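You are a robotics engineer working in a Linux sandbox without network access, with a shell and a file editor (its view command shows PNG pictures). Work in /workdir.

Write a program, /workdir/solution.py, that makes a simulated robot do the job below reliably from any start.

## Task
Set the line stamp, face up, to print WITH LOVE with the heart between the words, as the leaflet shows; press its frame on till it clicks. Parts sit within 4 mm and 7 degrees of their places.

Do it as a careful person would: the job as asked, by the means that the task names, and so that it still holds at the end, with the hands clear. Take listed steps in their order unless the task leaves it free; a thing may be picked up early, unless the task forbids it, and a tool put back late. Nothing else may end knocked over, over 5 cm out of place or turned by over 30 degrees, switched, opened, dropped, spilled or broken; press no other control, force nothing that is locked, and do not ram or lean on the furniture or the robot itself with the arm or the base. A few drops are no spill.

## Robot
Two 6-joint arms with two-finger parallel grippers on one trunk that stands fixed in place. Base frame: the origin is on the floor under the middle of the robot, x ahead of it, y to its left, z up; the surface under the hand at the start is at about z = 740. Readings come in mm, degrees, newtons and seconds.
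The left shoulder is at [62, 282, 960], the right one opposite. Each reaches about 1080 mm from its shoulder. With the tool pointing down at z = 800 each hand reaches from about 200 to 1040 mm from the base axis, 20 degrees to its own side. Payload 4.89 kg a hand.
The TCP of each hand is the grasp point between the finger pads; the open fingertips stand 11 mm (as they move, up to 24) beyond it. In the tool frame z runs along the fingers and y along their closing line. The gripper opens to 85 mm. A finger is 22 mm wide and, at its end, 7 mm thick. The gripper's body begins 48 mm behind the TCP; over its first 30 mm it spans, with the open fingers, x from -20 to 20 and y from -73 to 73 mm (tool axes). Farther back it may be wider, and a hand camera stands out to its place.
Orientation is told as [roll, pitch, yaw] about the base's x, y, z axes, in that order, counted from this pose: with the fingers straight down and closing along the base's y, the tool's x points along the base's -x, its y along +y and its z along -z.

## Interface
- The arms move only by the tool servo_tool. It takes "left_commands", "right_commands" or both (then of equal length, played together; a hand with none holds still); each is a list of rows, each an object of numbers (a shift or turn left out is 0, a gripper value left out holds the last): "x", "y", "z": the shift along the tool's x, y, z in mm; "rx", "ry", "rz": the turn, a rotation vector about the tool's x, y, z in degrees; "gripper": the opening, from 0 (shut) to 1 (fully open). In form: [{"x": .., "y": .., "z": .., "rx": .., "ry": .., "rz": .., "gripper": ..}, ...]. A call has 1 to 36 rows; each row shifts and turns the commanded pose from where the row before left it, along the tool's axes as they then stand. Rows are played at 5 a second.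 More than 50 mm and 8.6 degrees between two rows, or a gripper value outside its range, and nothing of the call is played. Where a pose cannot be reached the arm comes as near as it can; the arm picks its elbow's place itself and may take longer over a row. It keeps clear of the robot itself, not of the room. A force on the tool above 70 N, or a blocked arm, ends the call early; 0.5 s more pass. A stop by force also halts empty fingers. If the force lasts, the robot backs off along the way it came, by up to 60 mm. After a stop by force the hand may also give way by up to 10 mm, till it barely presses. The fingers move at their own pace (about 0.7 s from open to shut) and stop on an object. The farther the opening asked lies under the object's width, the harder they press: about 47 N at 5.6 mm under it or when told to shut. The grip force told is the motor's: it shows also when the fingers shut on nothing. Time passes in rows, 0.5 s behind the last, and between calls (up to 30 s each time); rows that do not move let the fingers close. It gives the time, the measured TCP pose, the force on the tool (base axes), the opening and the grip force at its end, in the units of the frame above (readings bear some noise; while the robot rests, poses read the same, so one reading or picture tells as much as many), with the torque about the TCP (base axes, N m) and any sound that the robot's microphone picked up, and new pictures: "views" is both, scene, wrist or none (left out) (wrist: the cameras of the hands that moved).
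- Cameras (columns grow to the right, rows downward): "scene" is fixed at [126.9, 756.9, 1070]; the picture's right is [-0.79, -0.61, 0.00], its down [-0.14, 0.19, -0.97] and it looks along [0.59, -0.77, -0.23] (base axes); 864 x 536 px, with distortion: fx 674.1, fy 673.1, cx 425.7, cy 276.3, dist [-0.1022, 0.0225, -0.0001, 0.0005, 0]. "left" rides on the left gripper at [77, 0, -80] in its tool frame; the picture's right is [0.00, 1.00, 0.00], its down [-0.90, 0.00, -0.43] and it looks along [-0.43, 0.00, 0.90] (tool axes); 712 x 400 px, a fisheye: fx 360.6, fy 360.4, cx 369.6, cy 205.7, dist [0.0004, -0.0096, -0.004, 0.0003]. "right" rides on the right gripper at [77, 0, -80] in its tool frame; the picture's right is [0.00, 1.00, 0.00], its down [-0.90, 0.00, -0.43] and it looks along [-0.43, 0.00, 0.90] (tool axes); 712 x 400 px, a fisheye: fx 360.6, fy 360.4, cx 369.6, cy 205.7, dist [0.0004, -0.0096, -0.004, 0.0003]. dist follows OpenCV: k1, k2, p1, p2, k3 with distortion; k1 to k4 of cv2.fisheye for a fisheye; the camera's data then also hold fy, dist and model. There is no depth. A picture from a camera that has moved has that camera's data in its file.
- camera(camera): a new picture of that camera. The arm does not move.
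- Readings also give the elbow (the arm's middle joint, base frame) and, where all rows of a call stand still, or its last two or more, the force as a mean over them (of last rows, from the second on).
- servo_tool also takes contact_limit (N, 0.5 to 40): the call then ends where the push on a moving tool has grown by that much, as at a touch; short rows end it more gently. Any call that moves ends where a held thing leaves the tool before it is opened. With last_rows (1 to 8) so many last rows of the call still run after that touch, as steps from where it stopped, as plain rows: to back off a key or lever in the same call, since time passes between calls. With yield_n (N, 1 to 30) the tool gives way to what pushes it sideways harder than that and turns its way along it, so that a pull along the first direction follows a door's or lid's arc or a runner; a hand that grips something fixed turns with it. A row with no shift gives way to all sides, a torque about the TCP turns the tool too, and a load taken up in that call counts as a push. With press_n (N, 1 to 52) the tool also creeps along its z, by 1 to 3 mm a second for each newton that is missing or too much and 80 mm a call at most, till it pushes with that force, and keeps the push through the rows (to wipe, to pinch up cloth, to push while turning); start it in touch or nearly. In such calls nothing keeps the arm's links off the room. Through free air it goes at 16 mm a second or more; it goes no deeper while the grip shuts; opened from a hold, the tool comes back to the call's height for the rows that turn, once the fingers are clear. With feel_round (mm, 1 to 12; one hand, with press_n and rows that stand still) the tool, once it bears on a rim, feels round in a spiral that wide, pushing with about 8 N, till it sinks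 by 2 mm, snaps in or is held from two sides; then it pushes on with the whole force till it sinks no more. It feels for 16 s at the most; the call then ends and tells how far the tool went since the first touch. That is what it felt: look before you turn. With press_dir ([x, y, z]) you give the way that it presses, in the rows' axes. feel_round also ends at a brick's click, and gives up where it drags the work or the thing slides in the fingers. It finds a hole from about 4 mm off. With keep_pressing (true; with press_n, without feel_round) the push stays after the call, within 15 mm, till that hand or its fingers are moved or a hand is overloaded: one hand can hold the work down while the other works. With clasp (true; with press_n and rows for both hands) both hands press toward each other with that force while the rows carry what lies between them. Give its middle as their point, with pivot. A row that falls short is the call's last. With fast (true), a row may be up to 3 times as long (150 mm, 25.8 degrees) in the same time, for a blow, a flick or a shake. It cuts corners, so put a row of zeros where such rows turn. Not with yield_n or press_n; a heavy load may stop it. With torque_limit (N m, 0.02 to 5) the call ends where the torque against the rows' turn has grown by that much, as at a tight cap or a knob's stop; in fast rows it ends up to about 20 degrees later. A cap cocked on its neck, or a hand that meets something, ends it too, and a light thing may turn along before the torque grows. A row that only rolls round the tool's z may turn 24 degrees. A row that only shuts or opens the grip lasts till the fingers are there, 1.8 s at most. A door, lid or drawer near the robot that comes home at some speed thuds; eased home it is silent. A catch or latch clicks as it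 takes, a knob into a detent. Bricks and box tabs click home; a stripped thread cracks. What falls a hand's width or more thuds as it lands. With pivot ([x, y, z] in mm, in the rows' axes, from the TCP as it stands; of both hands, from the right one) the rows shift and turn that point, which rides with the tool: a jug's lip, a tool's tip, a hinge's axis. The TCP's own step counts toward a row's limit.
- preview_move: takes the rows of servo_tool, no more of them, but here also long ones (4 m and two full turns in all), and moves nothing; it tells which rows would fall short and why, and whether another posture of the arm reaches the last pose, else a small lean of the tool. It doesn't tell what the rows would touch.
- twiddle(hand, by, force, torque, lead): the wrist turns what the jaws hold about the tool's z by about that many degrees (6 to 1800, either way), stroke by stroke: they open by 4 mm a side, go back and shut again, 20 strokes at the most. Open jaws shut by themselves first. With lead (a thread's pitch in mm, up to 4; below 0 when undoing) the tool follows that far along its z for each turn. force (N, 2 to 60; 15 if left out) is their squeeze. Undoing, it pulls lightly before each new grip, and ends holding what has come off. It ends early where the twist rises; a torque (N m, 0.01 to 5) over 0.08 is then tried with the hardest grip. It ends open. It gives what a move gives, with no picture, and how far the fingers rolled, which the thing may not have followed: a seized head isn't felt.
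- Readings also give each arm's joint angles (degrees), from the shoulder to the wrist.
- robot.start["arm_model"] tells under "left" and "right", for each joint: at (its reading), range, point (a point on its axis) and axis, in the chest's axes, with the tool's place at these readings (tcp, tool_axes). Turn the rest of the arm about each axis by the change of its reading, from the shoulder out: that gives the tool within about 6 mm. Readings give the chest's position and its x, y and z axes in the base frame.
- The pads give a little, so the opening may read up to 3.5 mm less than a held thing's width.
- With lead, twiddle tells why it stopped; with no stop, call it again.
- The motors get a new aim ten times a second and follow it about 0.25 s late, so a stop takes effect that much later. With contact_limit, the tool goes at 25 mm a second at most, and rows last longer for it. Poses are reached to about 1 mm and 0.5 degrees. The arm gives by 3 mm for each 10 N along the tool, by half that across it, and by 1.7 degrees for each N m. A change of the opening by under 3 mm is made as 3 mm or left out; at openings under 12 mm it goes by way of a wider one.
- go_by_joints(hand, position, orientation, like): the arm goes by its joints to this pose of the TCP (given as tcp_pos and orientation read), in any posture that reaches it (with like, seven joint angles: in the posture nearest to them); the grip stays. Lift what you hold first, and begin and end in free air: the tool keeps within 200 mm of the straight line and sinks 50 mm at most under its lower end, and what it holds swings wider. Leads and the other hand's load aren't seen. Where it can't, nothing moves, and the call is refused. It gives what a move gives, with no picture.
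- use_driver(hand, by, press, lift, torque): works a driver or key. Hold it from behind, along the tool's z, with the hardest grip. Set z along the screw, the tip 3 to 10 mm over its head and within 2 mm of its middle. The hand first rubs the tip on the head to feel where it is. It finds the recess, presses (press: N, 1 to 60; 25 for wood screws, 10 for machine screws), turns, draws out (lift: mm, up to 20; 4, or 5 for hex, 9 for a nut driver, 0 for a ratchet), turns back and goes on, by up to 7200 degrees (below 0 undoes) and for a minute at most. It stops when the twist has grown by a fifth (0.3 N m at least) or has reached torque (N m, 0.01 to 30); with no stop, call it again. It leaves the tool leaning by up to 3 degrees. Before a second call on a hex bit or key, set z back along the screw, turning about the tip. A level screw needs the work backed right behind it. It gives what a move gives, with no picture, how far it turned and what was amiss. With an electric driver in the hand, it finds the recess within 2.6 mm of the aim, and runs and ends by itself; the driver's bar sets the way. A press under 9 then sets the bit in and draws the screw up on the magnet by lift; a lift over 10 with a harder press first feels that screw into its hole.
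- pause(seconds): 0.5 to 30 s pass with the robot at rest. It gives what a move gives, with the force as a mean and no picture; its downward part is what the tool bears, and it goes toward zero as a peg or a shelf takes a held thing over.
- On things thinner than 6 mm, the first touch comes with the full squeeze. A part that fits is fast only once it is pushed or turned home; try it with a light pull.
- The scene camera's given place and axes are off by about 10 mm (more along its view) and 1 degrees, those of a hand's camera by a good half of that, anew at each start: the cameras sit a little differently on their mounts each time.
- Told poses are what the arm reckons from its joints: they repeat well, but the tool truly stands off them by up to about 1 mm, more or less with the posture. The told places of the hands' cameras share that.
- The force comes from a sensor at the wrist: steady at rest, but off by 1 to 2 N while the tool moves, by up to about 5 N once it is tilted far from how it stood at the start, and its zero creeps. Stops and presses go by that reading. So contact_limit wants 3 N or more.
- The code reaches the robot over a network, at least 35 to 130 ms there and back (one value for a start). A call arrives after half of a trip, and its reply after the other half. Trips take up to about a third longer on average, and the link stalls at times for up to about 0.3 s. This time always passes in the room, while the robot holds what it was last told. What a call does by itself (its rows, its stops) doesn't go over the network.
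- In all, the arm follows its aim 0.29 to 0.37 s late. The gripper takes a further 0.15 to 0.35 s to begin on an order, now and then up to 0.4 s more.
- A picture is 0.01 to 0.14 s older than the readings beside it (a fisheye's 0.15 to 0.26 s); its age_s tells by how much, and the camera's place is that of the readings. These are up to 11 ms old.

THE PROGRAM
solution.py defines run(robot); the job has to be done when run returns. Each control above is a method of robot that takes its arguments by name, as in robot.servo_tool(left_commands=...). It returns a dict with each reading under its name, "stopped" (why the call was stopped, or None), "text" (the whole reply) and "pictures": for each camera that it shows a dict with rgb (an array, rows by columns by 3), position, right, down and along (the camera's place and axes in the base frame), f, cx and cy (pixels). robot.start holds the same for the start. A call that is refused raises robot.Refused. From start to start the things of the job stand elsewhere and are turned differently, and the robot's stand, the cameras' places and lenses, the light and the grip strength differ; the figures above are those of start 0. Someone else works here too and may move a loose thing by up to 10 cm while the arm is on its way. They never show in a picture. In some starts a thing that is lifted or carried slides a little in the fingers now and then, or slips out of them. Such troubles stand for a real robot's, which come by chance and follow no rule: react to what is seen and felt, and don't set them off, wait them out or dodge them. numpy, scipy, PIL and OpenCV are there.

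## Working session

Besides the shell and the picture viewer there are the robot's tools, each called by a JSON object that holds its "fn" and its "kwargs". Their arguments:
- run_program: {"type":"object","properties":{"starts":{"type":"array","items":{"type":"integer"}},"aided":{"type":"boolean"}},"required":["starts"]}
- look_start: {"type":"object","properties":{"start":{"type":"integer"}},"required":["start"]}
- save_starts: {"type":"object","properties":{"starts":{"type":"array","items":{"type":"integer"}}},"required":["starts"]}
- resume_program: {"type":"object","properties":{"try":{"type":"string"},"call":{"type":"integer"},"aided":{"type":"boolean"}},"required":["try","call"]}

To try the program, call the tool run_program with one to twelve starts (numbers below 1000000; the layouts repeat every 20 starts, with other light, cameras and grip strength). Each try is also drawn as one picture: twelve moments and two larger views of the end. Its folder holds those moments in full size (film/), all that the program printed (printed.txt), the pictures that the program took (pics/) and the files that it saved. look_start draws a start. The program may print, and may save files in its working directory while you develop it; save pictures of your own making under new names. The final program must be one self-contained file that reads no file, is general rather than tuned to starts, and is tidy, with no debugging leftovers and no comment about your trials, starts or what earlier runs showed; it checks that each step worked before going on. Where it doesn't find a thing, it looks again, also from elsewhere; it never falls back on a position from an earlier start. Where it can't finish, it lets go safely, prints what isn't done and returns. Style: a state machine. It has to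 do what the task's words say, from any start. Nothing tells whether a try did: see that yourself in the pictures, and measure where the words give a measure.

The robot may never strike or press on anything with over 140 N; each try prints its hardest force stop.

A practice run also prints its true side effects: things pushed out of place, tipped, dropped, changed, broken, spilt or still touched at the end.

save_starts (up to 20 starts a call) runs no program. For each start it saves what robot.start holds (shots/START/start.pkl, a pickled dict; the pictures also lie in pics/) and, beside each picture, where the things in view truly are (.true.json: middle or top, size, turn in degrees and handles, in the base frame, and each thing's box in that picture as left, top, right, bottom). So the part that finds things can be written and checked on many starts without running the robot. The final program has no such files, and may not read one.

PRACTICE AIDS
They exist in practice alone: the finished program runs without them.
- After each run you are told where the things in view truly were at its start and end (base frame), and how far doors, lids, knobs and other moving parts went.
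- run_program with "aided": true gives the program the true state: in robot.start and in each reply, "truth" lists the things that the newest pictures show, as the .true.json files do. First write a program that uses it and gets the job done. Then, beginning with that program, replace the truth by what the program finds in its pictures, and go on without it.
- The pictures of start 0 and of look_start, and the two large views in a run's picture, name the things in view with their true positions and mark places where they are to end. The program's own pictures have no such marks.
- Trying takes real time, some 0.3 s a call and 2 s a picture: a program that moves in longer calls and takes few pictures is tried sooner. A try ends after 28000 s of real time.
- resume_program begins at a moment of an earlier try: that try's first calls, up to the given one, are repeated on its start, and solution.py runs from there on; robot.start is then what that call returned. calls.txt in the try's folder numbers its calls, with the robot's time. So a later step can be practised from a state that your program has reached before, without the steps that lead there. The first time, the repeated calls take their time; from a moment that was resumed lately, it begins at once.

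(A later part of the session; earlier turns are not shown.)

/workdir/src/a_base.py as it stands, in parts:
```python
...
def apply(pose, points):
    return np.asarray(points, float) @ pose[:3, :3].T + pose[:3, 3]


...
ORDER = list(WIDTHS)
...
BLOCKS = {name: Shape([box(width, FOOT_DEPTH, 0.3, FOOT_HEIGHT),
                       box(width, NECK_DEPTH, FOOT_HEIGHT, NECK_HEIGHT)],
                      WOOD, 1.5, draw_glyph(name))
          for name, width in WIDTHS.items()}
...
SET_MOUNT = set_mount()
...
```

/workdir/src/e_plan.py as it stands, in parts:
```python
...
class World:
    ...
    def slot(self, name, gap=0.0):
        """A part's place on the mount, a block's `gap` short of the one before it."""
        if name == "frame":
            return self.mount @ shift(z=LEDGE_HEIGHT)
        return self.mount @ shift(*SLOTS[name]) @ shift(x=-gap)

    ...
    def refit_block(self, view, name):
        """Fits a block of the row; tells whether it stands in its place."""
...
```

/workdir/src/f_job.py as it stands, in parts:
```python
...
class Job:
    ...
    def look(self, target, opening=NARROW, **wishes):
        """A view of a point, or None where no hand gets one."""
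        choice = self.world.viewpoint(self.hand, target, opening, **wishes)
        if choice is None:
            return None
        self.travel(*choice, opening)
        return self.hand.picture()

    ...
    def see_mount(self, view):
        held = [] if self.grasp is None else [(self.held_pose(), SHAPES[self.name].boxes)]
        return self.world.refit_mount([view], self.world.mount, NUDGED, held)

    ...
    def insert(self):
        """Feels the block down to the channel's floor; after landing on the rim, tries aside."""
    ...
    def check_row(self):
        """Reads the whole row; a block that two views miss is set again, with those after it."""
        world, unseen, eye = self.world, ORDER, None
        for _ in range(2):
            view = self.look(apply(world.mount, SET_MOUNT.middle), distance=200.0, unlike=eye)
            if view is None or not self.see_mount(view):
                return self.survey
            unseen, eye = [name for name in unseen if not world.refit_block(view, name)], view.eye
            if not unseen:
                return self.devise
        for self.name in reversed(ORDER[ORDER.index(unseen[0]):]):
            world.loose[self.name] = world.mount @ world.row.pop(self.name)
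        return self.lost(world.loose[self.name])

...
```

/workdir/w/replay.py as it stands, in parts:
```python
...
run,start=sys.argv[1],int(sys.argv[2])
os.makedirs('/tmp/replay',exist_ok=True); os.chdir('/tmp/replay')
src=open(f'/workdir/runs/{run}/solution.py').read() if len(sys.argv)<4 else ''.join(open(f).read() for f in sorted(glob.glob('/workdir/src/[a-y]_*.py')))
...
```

```bash
cd /workdir; cat src/e_plan.py
```

```text
# ------------------------------------------------------------------- planning

CEILING = TABLE + 44
MARGIN, SPREAD, SQUEEZE, HOVER = 1.5, 10.0, 5.6, 35.0
STEEPEST, INLAND = 61.0, 160.0
YAWS = range(0, 360, 30)
LEANS = [(0.0, 0.0)] + [(angle * np.cos(a), angle * np.sin(a))
                        for angle in (15, 30) for a in np.radians(range(0, 360, 45))]

Plan = namedtuple("Plan", "hand grasp")


class Grasp(namedtuple("Grasp", "tool width spread", defaults=[SPREAD])):
    """The tool's pose in the part's frame, the width held, and how much wider the fingers open."""

    @property
    def opening(self):
        return self.width + self.spread


class Obstacles:
    """Boxes to keep clear of."""

    def __init__(self, bodies):
        pairs = [(inverse(pose), limits) for pose, boxes in bodies for limits in boxes]
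        self.frames, self.boxes = (np.array(part, float) for part in zip(*pairs))

    def clearance(self, centres, radii=0.0):
        local = centres @ self.frames[:, :3, :3].transpose(0, 2, 1) + self.frames[:, None, :3, 3]
        gaps = np.maximum(self.boxes[:, None, 0] - local, local - self.boxes[:, None, 1])
        return norm(gaps.clip(0)).min(0) - radii

    def allow(self, hand, tools, opening, load=None):
        return all(map(hand.reaches, tools)) and all(
            self.clearance(*hand.spheres(tool, opening, load)).min() > MARGIN for tool in tools)


def variants(name, pose):
    """The poses in which a part looks just as in this one."""
    return [pose, pose @ turn(z=180)] if name in SAME_WHEN_TURNED else [pose]


def by_ease(hand, grasp, poses):
    """A part's poses, in the order of how far the wrist has to roll for them."""
    return sorted(poses, key=lambda pose: abs(hand.posture(pose @ grasp.tool)[1]))


def backed_off(tool):
    return tool @ shift(z=-HOVER)


def clamped(grasp, tool):
    """A grasp once the fingers, shut at `tool` in the part's frame, have centred the part."""
    pose = inverse(tool)
    across = max(np.vstack([pose[:3, :3].T, -pose[:3, :3].T]), key=lambda axis: axis[1])
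    straighten = turn(*np.degrees(np.cross(across, [0, 1, 0])))
    x, y, z = apply(pose @ grasp.tool, (0, 0, fingertip(grasp.width)))
    return grasp._replace(tool=inverse(shift(x, 0, z) @ straighten @ shift(-x, -y, -z) @ pose))


def grasp_at(tips, width, yaw=0, spread=SPREAD):
    """The grasp that comes down along the z of the pose `tips`, with the fingertips at it."""
    return Grasp(tips @ upright((0, 0, fingertip(width)), yaw), width, spread)


def setting_grasp(name):
    """The grasp that sets a part: above the rim, and clear of the block set before.

    The camera is then over the free end of the channel, or over the frame's nearer end.
    """
    if name == "frame":
        return grasp_at(shift(-20, 0, 2), OUTSIDE[1])
    return grasp_at(shift(WIDTHS[name] / 2 - 1.5 - FINGER_WIDTH / 2, 0, 12), NECK_DEPTH)


def can_set(name, grasp):
    """Whether a part can be set as it sits in the fingers."""
    wanted = setting_grasp(name)
    if grasp.width != wanted.width or not near(grasp.tool, wanted.tool, 16, 15):
        return False
    fingers = apply(grasp.tool, corners(finger_boxes(grasp.width, TIP_THICKNESS))).reshape(-1, 3)
    if name == "frame":
        return fingers[:, 2].min() > 0
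    beside = fingers[fingers[:, 2] < BLOCK_HEIGHT]
    return (len(beside) > 0 and beside[:, 0].max() < WIDTHS[name] / 2 + 0.3
            and beside[:, 2].min() > RIM_HEIGHT - FLOOR_HEIGHT + 0.8)


def frame_grasps():
    """Grasps across the frame or one of its rails: from its face, from behind, from its edge."""
    holds = []
    for side, hole in (FACE_UP, WINDOW[1]), (FACE_DOWN, SKIRT[1]):
        rail = (OUTSIDE[1] - hole) / 2
        holds += [(side @ shift(z=height), OUTSIDE[1], SPREAD) for height in (2, 4.5)]
        holds += [(side @ shift(0, (hole + rail) / 2, 4.5) @ turn(x=tilt), rail, 7)
                  for tilt in (0, 10, 20, 30)]
    edge = shift(0, WINDOW[1] / 2 + 3, FRAME_HEIGHT / 2) @ turn(x=-90)
    holds.append((edge, FRAME_HEIGHT, SPREAD))
    return [grasp_at(level((along, 0, 0), end) @ tips, width, yaw, spread)
            for (tips, width, spread), along, end, yaw in itertools.product(
                holds, (0, -20, 20, -40, 40, -60, 60), (0, 180), (0, 180))]


def taking_grasps():
    """Grasps that take the frame by its face from the other hand, upright or leaning out."""
    holds = shift(z=2), shift(z=7.5) @ turn(y=36)
    return [grasp_at(turn(z=end) @ shift(x=along) @ tips, OUTSIDE[1], yaw, 2 * SPREAD)
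            for tips, along, end, yaw in itertools.product(holds, (40, 60), (0, 180), (0, 180))]


def needs_turning(name, grasp):
    """Whether a grasp has the frame from behind or by its edge, and so cannot lay it down."""
    return name == "frame" and grasp.tool[2, 2] > -0.5


@functools.cache
def other_grasps(name, *ups):
    """Grasps that suit the part with each of the directions `ups` on top, the best first."""
    if name == "frame":
        return frame_grasps()
    shape, ups = BLOCKS[name], np.array(ups)
    floors = (shape.hull @ ups.T).min(0)
    x, z = (a.ravel() for a in np.meshgrid(np.arange(-14.5, 15), np.arange(-14.5, 15)))
    across, along = (a.ravel() for a in np.meshgrid(np.arange(-15, 16, 2.5), np.arange(-10, 15, 2)))
    closings = {"depth": np.eye(4), "width": turn(z=90), "height": turn(x=90)}
    found = []
    for closing, camera, angle in itertools.product(closings, (0, 180), range(0, 360, 15)):
        axes = shift(*shape.middle) @ closings[closing] @ turn(y=angle) @ turn(z=camera) @ DOWN
        tilt = max(between(-axes[:3, 2], up) for up in ups)
        if tilt > STEEPEST:
            continue
        cells = apply(axes, np.c_[x, 0 * x, z])
        sizes = {"depth": np.where(cells[:, 2] < FOOT_HEIGHT, FOOT_DEPTH, NECK_DEPTH),
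                 "width": WIDTHS[name], "height": BLOCK_HEIGHT}
        widths = shape.contains(cells) * sizes[closing]
        inside = np.minimum(FINGER_WIDTH / 2 - abs(x - across[:, None]), along[:, None] - z)
        width = (widths * (inside > -2.5)).max(1)
        area = ((inside > 0) & (widths == width[:, None]) & (widths > 0)).sum(1)
        tips = np.array([(i * FINGER_WIDTH / 2, j * 24, 0) for i in (-1, 1) for j in (-1, 1)])
        tips = apply(axes, tips + np.c_[across, 0 * along, along][:, None])
        room = (tips @ ups.T - floors).min((1, 2))
        cost = tilt - area.clip(0, 130) / 3 - 2 * room.clip(0, 9) + 40 * (closing == "height")
        for k, spread in itertools.product(np.flatnonzero((area > 45) & (room > 2)), (SPREAD, 7)):
            tool = axes @ shift(x=across[k], z=along[k] - fingertip(width[k]))
            found.append((cost[k] - 8 * spread, Grasp(tool, float(width[k]), spread)))
    return [grasp for _, grasp in sorted(found, key=lambda pair: pair[0])]


class World:
    """Where things are believed to be, and the moves that this allows."""

    def __init__(self, hands, bench):
        self.hands, self.bench, self.mount = hands, bench, np.eye(4)
        self.loose = {}
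        self.row = {}
        self.failed = []

    def slot(self, name, gap=0.0):
        """A part's place on the mount, a block's `gap` short of the one before it."""
        if name == "frame":
            return self.mount @ shift(z=LEDGE_HEIGHT)
        return self.mount @ shift(*SLOTS[name]) @ shift(x=-gap)

    def loose_end(self):
        """How far the block set last stands short of its place."""
        for name, pose in reversed(self.row.items()):
            return max(0.0, (inverse(self.mount @ pose) @ self.slot(name))[0, 3])
        return 0.0

    def on_mount(self, name):
        return covers(self.mount, OUTSIDE + 10, apply(self.loose[name], SHAPES[name].middle))

    def height_at(self, point):
        """The height of what a part lying here would rest on."""
        stamp = self.parts(self.loose)
        depth, _, _ = cast(np.r_[point[:2], CEILING], -UP[None], stamp)
        return max(self.bench.height_at(point), round(CEILING - depth[0], 1))

    def spot_at(self, point):
        """Where to look for a block that may lie at this point of the bench."""
        return np.r_[point[:2], self.height_at(point) + 15]

    def settled(self, name, pose, direction):
        """A block's pose, moved along a direction to where it rests on what is there."""
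        shape, steps = BLOCKS[name], np.arange(-60.0, 60.0)[:, None] * direction
        core = apply(pose, shape.middle + 0.8 * (shape.points[::4] - shape.middle))
        room = self.obstacles([name]).clearance((steps[:, None] + core).reshape(-1, 3))
        touch = (room.reshape(len(steps), -1).min(1) == 0).argmax()
        return shift(*steps[touch] - 2.5 * direction) @ pose

    @staticmethod
    def like(known, pose):
        """A long part's pose, turned end for end if it is more like the known one so."""
        return pose if pose[:3, 0] @ known[:3, 0] > 0 else pose @ turn(z=180)

    def refit_mount(self, views, rough, slack, others=()):
        """Fits the mount with its blocks near a rough pose; tells whether it is there."""
        others = [*others, *self.bench.screens(), *self.parts(stamp=False)]
        shape = SET_MOUNT if len(self.row) == len(ORDER) else MOUNT
        if shape is MOUNT:
            others += [(rough @ pose, BLOCKS[name].boxes) for name, pose in self.row.items()]
        found = best_fit(views, shape, abreast(rough), slack, others=others)
        if found.score > FAIR:
            self.mount = found.pose
        return found.score > FAIR

    def refit_block(self, view, name):
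        """Fits a block of the row; tells whether it stands in its place."""
        slot = self.slot(name)
        found = best_fit([view], BLOCKS[name], [slot, self.slot(name, 3)], SEATED,
                         others=self.parts([name]), axes=slot)
        stands = found.score > FAIR and near(found.pose, slot, 3.5, 5)
        if stands:
            self.row[name] = inverse(self.mount) @ found.pose
        return stands

    def find_mount(self, views):
        """Seeks the mount anywhere in the views; tells whether it was found."""
        rough = self.bench.find_long_part(views, MOUNT)
        shifts = () if rough is None else (0, -4, 4)
        poses = [self.like(self.mount, rough) @ shift(x=x) for x in shifts]
        return any(self.refit_mount(views, pose, FLAT) for pose in [*poses, self.mount])

    def find_frame(self, views):
        """Seeks the frame, flat or aslant and either way up; tells whether it was found."""
        rough, screens = self.bench.find_long_part(views, FRAME), self.bench.screens()
        if rough is None:
            return False
        on_blocks = FLOOR_HEIGHT + NECK_HEIGHT - SKIRT_HEIGHT
        heights = RAIL_HEIGHT, 0, PLATE_HEIGHT, RIM_HEIGHT, on_blocks
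        poses = [pose for height in heights for pose in abreast(raised(rough, height))]
        tilts = [turn(y=10), turn(y=-10), *(turn(x=x) for x in (20, -20, 40, -40, 65, -65, 90))]
        lengthwise = turn(z=heading(rough[:3, 0]))
        slants = [resting(FRAME, lengthwise @ tilt, rough[:3, 3]) for tilt in tilts]
        poses, slants = ([pose @ side for side in (FACE_UP, FACE_DOWN) for pose in group]
                         for group in (poses, slants))
        flat = best_fit(views, FRAME, poses, FLAT, others=screens)
        free = best_fit(views, FRAME, [flat.pose, *slants], FREE,
                        reaches=(8, 6, 6, 4, 4, 3, 2, 2), others=screens)
        found = flat if flat.score > free.score - 0.1 else free
        if found.score > FAIR:
            self.loose["frame"] = found.pose
        return found.score > FAIR

    def known(self, without=(), stamp=True):
        """The shapes and poses of the loose parts, and of the mount with what is set in it."""
        poses = dict(self.loose)
        if stamp:
            poses.update({name: self.mount @ pose for name, pose in self.row.items()})
        things = [(SHAPES[name], pose) for name, pose in poses.items() if name not in without]
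        return [*things, (MOUNT, self.mount)] if stamp else things

    def parts(self, without=(), stamp=True):
        """The same as bodies."""
        return [(pose, shape.boxes) for shape, pose in self.known(without, stamp)]

    def obstacles(self, without=(), stamp=True):
        return Obstacles(self.bench.bodies() + self.parts(without, stamp))

    def airspace(self):
        """What bounds a move across the bench, over all that lies on it."""
        floor = self.bench.mat, [box(*MAT, 0, CEILING - TABLE)]
        return Obstacles([*self.bench.bodies(), *self.parts(stamp=False), floor])

    def has_failed(self, hand, tool):
        return any(hand is other and near(tool, pose, 12, 10) for other, pose in self.failed)

    def route(self, hand, goal, opening, load=None):
        """Poses up, across and down to the goal, as low as is clear; or None.

        A part is carried well in from the table's edge, where a fall would lose it.
        """
        airspace, step = self.airspace(), ROW_SHIFT if load is None else ROW_SHIFT / 2
        start, ends, edge = hand.pose, [], self.bench.mat[0, 3] - MAT[0] / 2
        detour = norm((goal - start)[:2, 3]) / 2
        lanes = [(50, 0)] if load is None else [(INLAND, detour), (100, detour), (50, 0)]
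        for tool in (start, goal):
            centres, radii = hand.spheres(tool, opening, load)
            ends.append(raised(tool, max(0.0, CEILING + 3 - (centres[:, 2] - radii).min())))
        for higher, (lane, farther), nearer in itertools.product(
                (0, 20, 60, 150, 250), lanes, (0, 100, 200, 300)):
            stops = [raised(end, higher) for end in ends]
            stops[1:1] = [shift(x=np.clip(edge + lane - stop[0, 3], -nearer, farther)) @ stop
                          for stop in stops]
            legs = [hand.glide(a, b, step) for a, b in itertools.pairwise([start, *stops, goal])]
            across = [pose for leg in legs[1:-1] for pose in leg]
            if airspace.allow(hand, across, opening, load):
                return [pose for leg in legs for pose in leg]
        return None

    def viewpoint(self, active, target, opening, toward=UP, unlike=None, distance=160.0):
        """A hand, and a pose in which its camera sees the target; or None.

        It looks from about the direction `toward`, and well aside from the point `unlike`.
        """
        options = []
        for hand, yaw, lean, sight in itertools.product(self.hands, YAWS, LEANS, (8, 22)):
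            tool = upright((0, 0, 0), yaw, lean)
            line = (tool @ turn(y=-sight))[:3, 2]
            tool[:3, 3] = target - distance * line - tool[:3, :3] @ hand.camera[:3, 3]
            effort = 0.5 * norm(lean) + 0.06 * abs(wrap(yaw)) + 25 * (hand is not active)
            if unlike is None or between(-line, unlike - target) > 25:
                options.append((between(-line, toward) + effort, hand, tool, line))
        airspace, screens = self.airspace(), self.bench.screens()
        for _, hand, tool, line in sorted(options, key=lambda option: option[0]):
            if (not self.has_failed(hand, tool) and airspace.allow(hand, [tool], opening)
                    and cast(target - distance * line, line[None], screens)[0] > distance - 15):
                return hand, tool
        return None

    def can_grasp(self, hand, grasp, pose, obstacles):
        """Whether a hand can take a part at this pose, or leave it there."""
        tool = pose @ grasp.tool
        hover = backed_off(tool)
        return (hand.reaches(raised(tool, 55)) and hand.reaches(raised(hover, 25))
                and obstacles.allow(hand, [tool, hover], grasp.opening)
                and not any(self.has_failed(hand, end) for end in (tool, hover, raised(tool, 34))))

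    def setting_place(self, hand, name, grasp):
        """The pose on the mount to which a hand can bring a part in this grasp, or None."""
        obstacles = self.obstacles([name], stamp=False)
        places = variants(name, self.slot(name)) if name == "frame" else [self.slot(name)]
        return next((place for place in by_ease(hand, grasp, places)
                     if self.can_grasp(hand, grasp, place, obstacles)), None)

    def direct_plan(self, name, pose, hands, obstacles):
        """A plan that takes a part from this pose straight to the mount, or None."""
        grasp = setting_grasp(name)
        for hand in hands:
            for variant in by_ease(hand, grasp, variants(name, pose)):
                if (self.can_grasp(hand, grasp, variant, obstacles)
                        and self.setting_place(hand, name, grasp) is not None):
                    return Plan(hand, Grasp(inverse(pose) @ variant @ grasp.tool, grasp.width))
        return None

    def free_spots(self, name, count=8):
        """Flat places with room all round, near the mount and well in from the table's edge."""
        bench, radius = self.bench, norm(SHAPES[name].hull[:, :2]).max()
        x, y = np.meshgrid(*(np.arange(-half, half, 15) for half in MAT / 2 - radius - 35))
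        spots = apply(bench.mat, np.c_[x.ravel(), y.ravel(), np.zeros(x.size)])
        on_board = covers(bench.board, np.maximum(BOARD - 2 * radius - 40, 20), spots)
        spots[on_board, 2] += PLATE_HEIGHT
        spots = spots[on_board | ~covers(bench.board, BOARD + 2 * radius + 40, spots)]
        bodies = bench.screens() + self.parts([name]) + [(bench.rest, [box(*REST, 0, RAIL_HEIGHT)])]
        room = Obstacles(bodies).clearance(spots + 5 * UP) - radius
        inland = (MAT / 2 - abs(apply(inverse(bench.mat), spots)[:, :2])).min(1)
        merit = (room.clip(0, 70) + 0.6 * inland.clip(0, INLAND)
                 - 0.1 * norm(spots[:, :2] - (600, self.mount[1, 3])))
        chosen = []
        for spot in spots[room > 15][np.argsort(-merit[room > 15])]:
            if len(chosen) < count and all(norm(spot - other) > 50 for other in chosen):
                chosen.append(spot)
        return chosen

    def staging_places(self, name, attitude):
        """Poses on free spots from which the part can go on: to the mount, or onto its foot."""
        obstacles, places = self.obstacles([name]), []
        for spot, yaw in itertools.product(self.free_spots(name), sorted(map(wrap, YAWS), key=abs)):
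            pose = resting(SHAPES[name], turn(z=yaw) @ attitude, spot)
            if slope(attitude[:3, 2]) < 1:
                useful = self.direct_plan(name, pose, self.hands, obstacles)
            else:
                useful = any(self.can_grasp(hand, grasp, pose, obstacles) for hand in self.hands
                             for grasp in other_grasps(name, tuple(attitude[2, :3]), tuple(UP))[:8])
            if useful:
                places.append(pose)
        return places

    @staticmethod
    def stages(name):
        """The attitudes in which a part may be put down on its way, the better ones first."""
        return UPRIGHT if name == "frame" else UPRIGHT + ON_SIDE + ON_FRONT

    def plan(self, name, active, due):
        """The hand and grasp with which a loose part comes nearest to being set, or None.

        A part that is not yet due is only moved out of the way.
        """
        pose, obstacles = self.loose[name], self.obstacles([name])
        hands = sorted(self.hands, key=lambda hand: hand is not active)
        plan = self.direct_plan(name, pose, hands, obstacles) if due else None
        for attitude in self.stages(name) if plan is None else []:
            grasps = other_grasps(name, tuple(pose[2, :3]), tuple(attitude[2, :3]))
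            if self.on_mount(name) and slope(attitude[:3, 2]) < 1:
                grasps = [setting_grasp(name), *grasps]
            plans = (Plan(hand, grasp) for grasp in grasps for hand in hands)
            plans = (plan for plan in plans if self.can_grasp(*plan, pose, obstacles))
            plans = list(itertools.islice(plans, 40))
            places = self.staging_places(name, attitude) if plans else []
            for plan, place in itertools.product(plans, places):
                held = clamped(plan.grasp, plan.grasp.tool)
                if needs_turning(name, held) or self.can_grasp(plan.hand, held, place, obstacles):
                    return plan
            plan = None
        return plan

    def staging_place(self, hand, name, grasp):
        """Where a hand can put down the part that it holds, or None.

        The place is a little higher where the fingertips stand out under the part.
        """
        obstacles = self.obstacles([name])
        for attitude in self.stages(name):
            if slope(-(attitude @ grasp.tool)[:3, 2]) < STEEPEST + 8:
                places = self.staging_places(name, attitude)
                for lift, place in itertools.product((0, 5, 10), places):
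                    if self.can_grasp(hand, grasp, raised(place, lift), obstacles):
                        return raised(place, lift)
        return None

    def handover(self, giver, taker, grasp):
        """The pose in which a hand holds the frame out, and the other one's grasp; or None."""
        meeting, airspace = apply(self.bench.mat, (120 - MAT[0] / 2, 0, 200)), self.airspace()
        for taking, yaw in itertools.product(taking_grasps(), YAWS):
            given = upright(meeting, yaw, ((1 - LEAN_LIMIT) * giver.side, 0))
            taken = given @ inverse(grasp.tool) @ taking.tool
            ours, our_radii = giver.spheres(given, grasp.opening)
            theirs, their_radii = taker.spheres(taken, taking.opening)
            room = (norm(ours[:, None] - theirs) - our_radii[:, None] - their_radii).min()
            from_own_side = taken[1, 2] * taker.side < -0.2
            if (room > 10 and from_own_side and not self.has_failed(giver, given)
                    and airspace.allow(giver, [given], grasp.opening)
                    and airspace.allow(taker, [taken], taking.opening)):
                return given, taking
        return None
```

```bash
cd /workdir; python - <<'E'
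import cv2,numpy as np
P='runs/042_start66/pics/%03d_left.png'
ims=[]
for n in (359,387,390,394,424,472):
    im=cv2.imread(P%n); c=im[60:380,210:530]
    c=cv2.resize(c,None,fx=1.5,fy=1.5,interpolation=cv2.INTER_CUBIC)
    cv2.putText(c,str(n),(5,20),0,0.7,(255,255,255),2); ims.append(c)
cv2.imwrite('w/a.png',np.vstack([np.hstack(ims[:3]),np.hstack(ims[3:])]))
E
```

```text
(no output)
```

View /workdir/w/a.png

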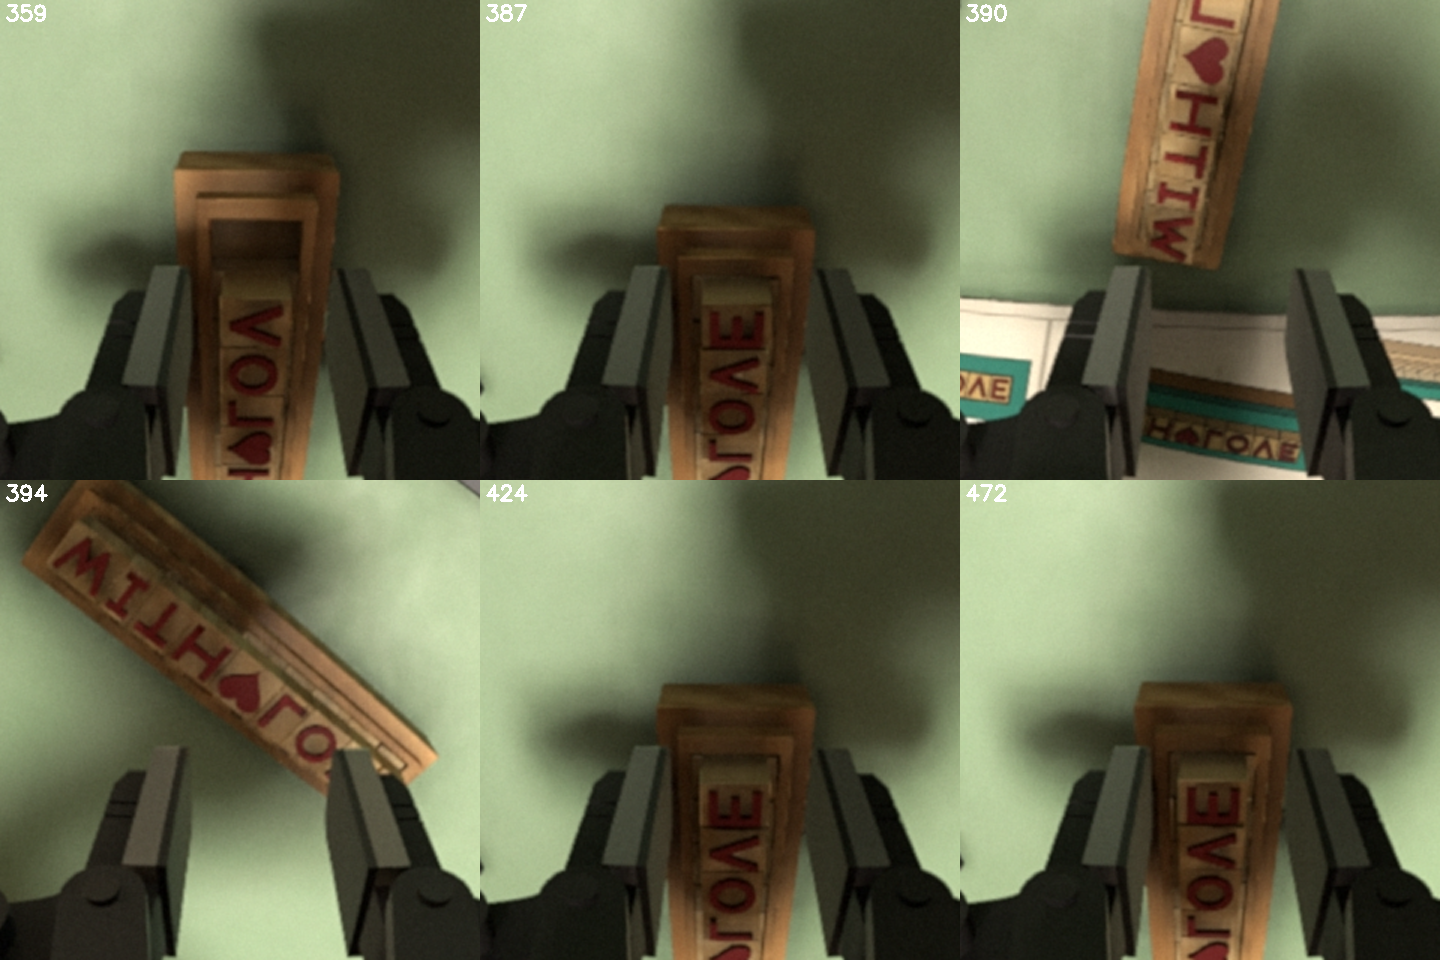

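{"fn": "save_starts", "kwargs": {"starts": [66,62,67]}}

```text
shots/66: start.pkl, pics/000_scene.true.json, pics/000_right.true.json, pics/000_left.true.json
shots/62: start.pkl, pics/000_scene.true.json, pics/000_right.true.json, pics/000_left.true.json
shots/67: start.pkl, pics/000_scene.true.json, pics/000_right.true.json, pics/000_left.true.json
```

```bash
cd /workdir; cat w/devlog.py; sed -i 's|s.pics=\[f for f in sorted(glob.glob(f./workdir/runs/{_run_name}/pics/\*.png.)) if|s.pics=[f for f in sorted(glob.glob(f"/workdir/runs/{_run_name}/pics/*.png"),key=lambda f:int(os.path.basename(f).split("_")[0])) if|' w/replay.py; grep -n "s.pics=" w/replay.py; (timeout 400 python w/replay.py 042_start66 66 > /tmp/r66.txt 2>&1 &) ; timeout 400 python w/replay.py 041_start62 62 > /tmp/r62.txt 2>&1; wc /tmp/r66.txt /tmp/r62.txt; ls /tmp/replay | head
```

```text
# ---- dev only: keeps every view, logs states, fits and moves
import pickle as _pickle, time as _time
np.set_printoptions(precision=2, suppress=True, linewidth=200)
_LOG = {"n": 0, "f": open("log.txt", "w"), "truth": {}, "t": 0}
def _log(*a): print(*a, file=_LOG["f"], flush=True)
def _p(P): return np.r_[P[:3, 3], heading(P[:3, 0]), slope(P[:3, 2])].round(1)
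_view_init = View.__init__
def _logged_view(self, picture, hand):
    _view_init(self, picture, hand)
    self.number = _LOG["n"] = _LOG["n"] + 1
    job = _LOG["job"]; w = job.world
    _pickle.dump(dict(picture={k: (cv2.imencode('.png', v)[1] if k == 'rgb' else v) for k, v in picture.items()}, name=hand.name, pose=hand.pose, opening=hand.opening,
                      camera=hand.camera, mat=hand.mat_colour, part=job.name, grasp=job.grasp and tuple(job.grasp), truth=dict(_LOG["truth"]), state=_LOG.get("state"),
                      world=w and dict(mount=w.mount, loose=dict(w.loose), row=dict(w.row), bench=w.bench.__dict__)), open(f"v{self.number:03d}.pkl", "wb"))
    _log("   view", self.number, hand.name)
View.__init__ = _logged_view
_follow = Hand.follow
def _logged_follow(self, poses, opening=None, still=0, **limits):
    r = _follow(self, poses, opening, still, **limits)
    _LOG["t"] = r["t"]
    for t in r.get("truth") or []: _LOG["truth"][t["name"]] = t
    snd = r.get("heard")
    if poses or opening is not None or snd or limits:
        err = (lambda e: np.r_[e[:3, 3], rotation_vector(e)].round(2))(inverse(poses[-1]) @ self.pose) if poses else ""
        _log("   mv", self.name[0], len(poses), self.pose[:3, 3].round(1), "err", err, "op %.1f sq %.0f" % (self.opening, self.squeeze), "F", np.array(r[self.name + "_wrist_force"]), limits.get("contact_limit", ""), (r["stopped"] or "")[:70], snd or "")
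    return r
Hand.follow = _logged_follow
def _wrap_fit(name):
    inner = globals()[name]
    def wrapped(*a, **k):
        _LOG["depth"] = _LOG.get("depth", 0) + 1
        r = inner(*a, **k); _LOG["depth"] -= 1
        if _LOG["depth"] == 0:
            if name == "read_block": _log("   read", [(g.name, round(float(g.score), 2), round(float(slope(g.pose[:3, 2])))) for g in r[:5]], _p(r[0].pose) if r else "")
            else:
                shape = a[2] if name == "fit_block" else next((k for k, v in {**SHAPES, "mount": MOUNT, "stamp": SET_MOUNT}.items() if v is a[1]), "?")
                start = a[3] if name == "fit_block" else a[2][0] if name == "best_fit" else a[2]
                e = inverse(start) @ r.pose
                _log("   fit", shape, "%.2f/%d" % (r.score, r.seen), _p(r.pose), "moved", np.r_[e[:3, 3], rotation_vector(e)].round(2))
        return r
    globals()[name] = wrapped
for _n in ("fit", "best_fit", "fit_block", "read_block"): _wrap_fit(_n)
def _wrap_state(name):
    inner = getattr(Job, name)
    def wrapped(self):
        _LOG["job"] = self; _LOG["state"] = name
        _log(name.upper(), self.name, "t=%.0f cpu=%.0f" % (_LOG["t"], _time.process_time()))
        return inner(self)
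    setattr(Job, name, wrapped)
for _n, _f in list(vars(Job).items()):
    if callable(_f) and _f.__code__.co_argcount == 1 and _n not in ("run", "load", "held_pose", "holds", "park", "let_go", "missing", "due", "aim", "height", "overview"): _wrap_state(_n)
_run = Job.run
def _logged_run(self):
    _LOG["job"] = self; _run(self)
Job.run = _logged_run
12:        s.pics=[f for f in sorted(glob.glob(f"/workdir/runs/{_run_name}/pics/*.png"),key=lambda f:int(os.path.basename(f).split("_")[0])) if '/000_' not in f]
  1  24 109 /tmp/r66.txt
  1   3  16 /tmp/r62.txt
  2  27 125 total
log.txt
v001.pkl
v002.pkl
v003.pkl
v004.pkl
v005.pkl
v006.pkl
v007.pkl
v008.pkl
v009.pkl
```

```bash
cd /workdir; python - <<'E'
import cv2,numpy as np
P='runs/042_start66/pics/%03d_left.png'
ims=[cv2.imread(P%n) for n in (390,394)]
cv2.imwrite('w/a.png',np.hstack(ims))
E
```

```text
(no output)
```

View /workdir/w/a.png

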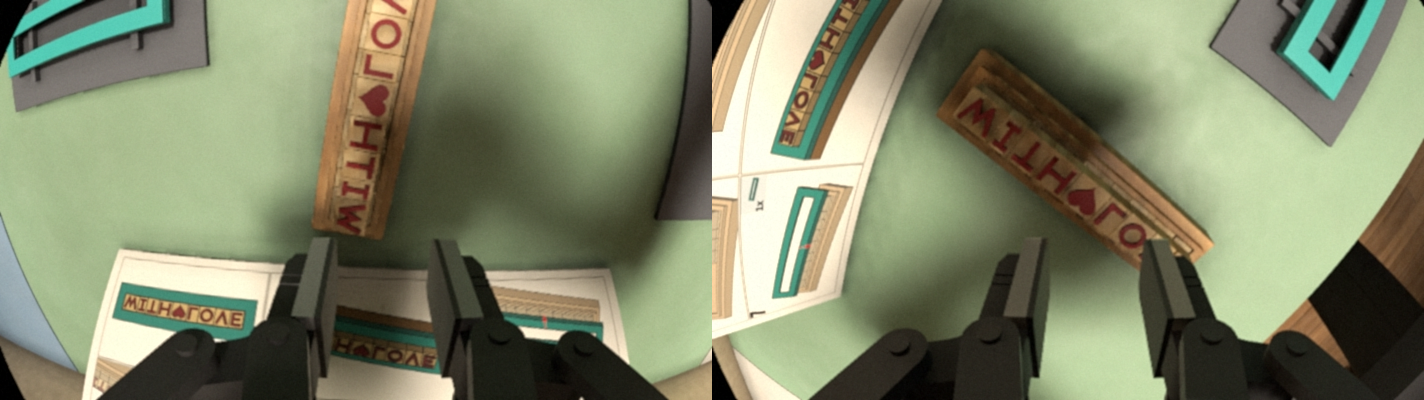

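```bash
cd /workdir; sed -i "s|os.makedirs('/tmp/replay',exist_ok=True); os.chdir('/tmp/replay')|os.makedirs(f'/tmp/replay{start}',exist_ok=True); os.chdir(f'/tmp/replay{start}')|" w/replay.py
python - <<'E'
import sys; sys.path.insert(0,'w'); from ed import Ed
e=Ed('f_job.py')
e('''        """Reads the whole row; a block that two views miss is set again, with those after it."""
        world, unseen, eye = self.world, ORDER, None
        for _ in range(2):
            view = self.look(apply(world.mount, SET_MOUNT.middle), distance=200.0, unlike=eye)
            if view is None or not self.see_mount(view):
                return self.survey
            unseen, eye = [name for name in unseen if not world.refit_block(view, name)], view.eye
            if not unseen:
                return self.devise
        for self.name in reversed(ORDER[ORDER.index(unseen[0]):]):
''','''        """Reads the row from over its middle, then looks straight at each block not made out.

        A block that two such views miss is set again, with those after it.
        """
        world, unseen, eye = self.world, ORDER, None
        sought, looks = ORDER[len(ORDER) // 2], Counter()
        while looks[sought] < 2:
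            looks[sought] += 1
            target = apply(world.slot(sought), BLOCKS[sought].middle)
            view = self.look(target, distance=200.0, unlike=eye)
            if view is None or not self.see_mount(view):
                return self.survey
            unseen, eye = [name for name in unseen if not world.refit_block(view, name)], view.eye
            if not unseen:
                return self.devise
            sought = unseen[0]
        for self.name in reversed(ORDER[ORDER.index(sought):]):
''')
E
grep -n "def check_row" -A24 src/f_job.py
(timeout 500 python w/replay.py 042_start67 67 > /tmp/r67.txt 2>&1 &) ; timeout 500 python w/replay.py 041_start62 62 > /tmp/r62.txt 2>&1; sleep 20
for s in 62 67; do echo == $s; awk '/DIVERGED/{n++; if(n>1) exit} {print}' /tmp/replay$s/log.txt | grep -v "   mv\|   view" | tail -22 | cut -c1-170; done
```

```text
462:    def check_row(self):
463-        """Reads the row from over its middle, then looks straight at each block not made out.
464-
465-        A block that two such views miss is set again, with those after it.
466-        """
467-        world, unseen, eye = self.world, ORDER, None
468-        sought, looks = ORDER[len(ORDER) // 2], Counter()
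469-        while looks[sought] < 2:
470-            looks[sought] += 1
471-            target = apply(world.slot(sought), BLOCKS[sought].middle)
472-            view = self.look(target, distance=200.0, unlike=eye)
473-            if view is None or not self.see_mount(view):
474-                return self.survey
475-            unseen, eye = [name for name in unseen if not world.refit_block(view, name)], view.eye
476-            if not unseen:
477-                return self.devise
478-            sought = unseen[0]
479-        for self.name in reversed(ORDER[ORDER.index(sought):]):
480-            world.loose[self.name] = world.mount @ world.row.pop(self.name)
481-        return self.lost(world.loose[self.name])
482-
483-    # ---- putting the frame on
484-
485-    def fit_frame(self):
486-        """Lines the frame up and lowers it; where it lands on a block or the rim, feels round."""
== 62
   read [('H', 0.17, 171), ('H', 0.16, 174)] [ 981.7 -299.2  771.8   93.4  170.8]
PUZZLE None t=60 cpu=68
IDENTIFY None t=60 cpu=68
   read [('heart', 0.23, 0), ('heart', 0.23, 0), ('O', 0.2, 16), ('heart', 0.2, 9), ('O', 0.18, 16)] [559.4 -35.7 763.7  58.5   0. ]
IDENTIFY None t=63 cpu=69
PUZZLE None t=63 cpu=69
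   read [('H', 0.55, 95), ('H', 0.53, 180), ('H', 0.53, 180), ('H', 0.51, 141), ('H', 0.5, 142)] [567.2 -42.3 774.5  58.5  95.2]
   read [('H', 0.29, 180), ('H', 0.29, 180), ('H', 0.27, 142), ('H', 0.26, 158), ('H', 0.26, 141)] [564.8 -29.5 787.8 -31.3 180. ]
PUZZLE None t=66 cpu=90
IDENTIFY None t=66 cpu=90
   read [('L', 0.13, 0), ('L', 0.13, 0), ('heart', 0.12, 0), ('V', 0.11, 0), ('V', 0.11, 0)] [ 602.5  -58.8  763.7 -121.     0. ]
IDENTIFY None t=69 cpu=91
PUZZLE None t=69 cpu=91
   read [('H', 0.37, 139), ('H', 0.35, 138), ('H', 0.34, 139), ('H', 0.31, 138), ('H', 0.26, 159)] [599.9 -55.2 776.7  58.5 138.5]
   DIVERGED [575.4 -34.2 836.4 152.2 149.8] [613.8 -76.7 832.5 -27.8 150. ] /090_right.png
   read [('H', 0.24, 169), ('H', 0.21, 170), ('H', 0.12, 78), ('H', 0.12, 78), ('H', 0.11, 90)] [606.6 -54.4 774.5 -31.6 168.6]
PUZZLE None t=72 cpu=107
IDENTIFY None t=72 cpu=107
   read [('L', 0.13, 0), ('L', 0.12, 0), ('V', 0.12, 0), ('heart', 0.12, 0), ('heart', 0.11, 0)] [ 654.   -90.4  763.7 -121.6    0. ]
IDENTIFY None t=75 cpu=108
PUZZLE None t=75 cpu=108
   read [('H', 0.37, 141), ('H', 0.35, 142), ('H', 0.31, 81), ('H', 0.29, 81), ('H', 0.24, 154)] [646.2 -83.5 777.3  58.7 141.4]
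== 67
CARRY heart t=205 cpu=41
   fit heart 0.40/89 [ 800.6 -172.2  787.5   69.1    0.3] moved [ 0.   -0.03  0.07  0.    0.    0.  ]
   fit heart 0.41/91 [ 799.3 -175.6  788.4   69.1   10.1] moved [-7.02  0.05  1.53 -0.   20.    0.  ]
   fit mount 0.60/323 [ 802.2 -168.8  740.    69.4    0. ] moved [-0.15  0.37  0.   -0.    0.    0.  ]
LOWER heart t=208 cpu=43
   fit heart 0.41/89 [ 801.9 -171.9  770.1   69.1    0.3] moved [ 0.    0.03 -0.    0.    0.   -0.  ]
   fit heart 0.44/91 [ 800.7 -175.3  771.1   69.1   10.1] moved [-7.01 -0.04  1.45  0.   20.    0.  ]
   fit mount 0.63/291 [ 802.4 -168.6  740.    69.4    0. ] moved [ 0.24 -0.11  0.   -0.    0.   -0.05]
INSERT heart t=212 cpu=44
SEAT heart t=216 cpu=44
CHECK_BLOCK heart t=221 cpu=44
   fit mount 0.50/412 [ 802.4 -167.6  740.    69.4    0. ] moved [ 0.99  0.32  0.   -0.    0.    0.03]
   fit heart 0.70/127 [ 802.5 -168.4  755.    69.1    0. ] moved [-0.34 -0.36 -0.   -0.   -0.   -0.34]
CHOOSE heart t=223 cpu=44
DEVISE heart t=223 cpu=44
APPROACH L t=223 cpu=44
   fit L 0.70/144 [792.8 173.3 745.7 114.8   0. ] moved [ 2.47  0.3  -0.    0.   -0.   -0.73]
PICK L t=227 cpu=45
INSPECT L t=232 cpu=45
   fit L 0.78/109 [792.9 174.  787.3 114.9   0.3] moved [-0.   -0.07 -0.1   0.    0.   -0.  ]
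PUT_DOWN L t=233 cpu=45
IDENTIFY L t=239 cpu=45
```

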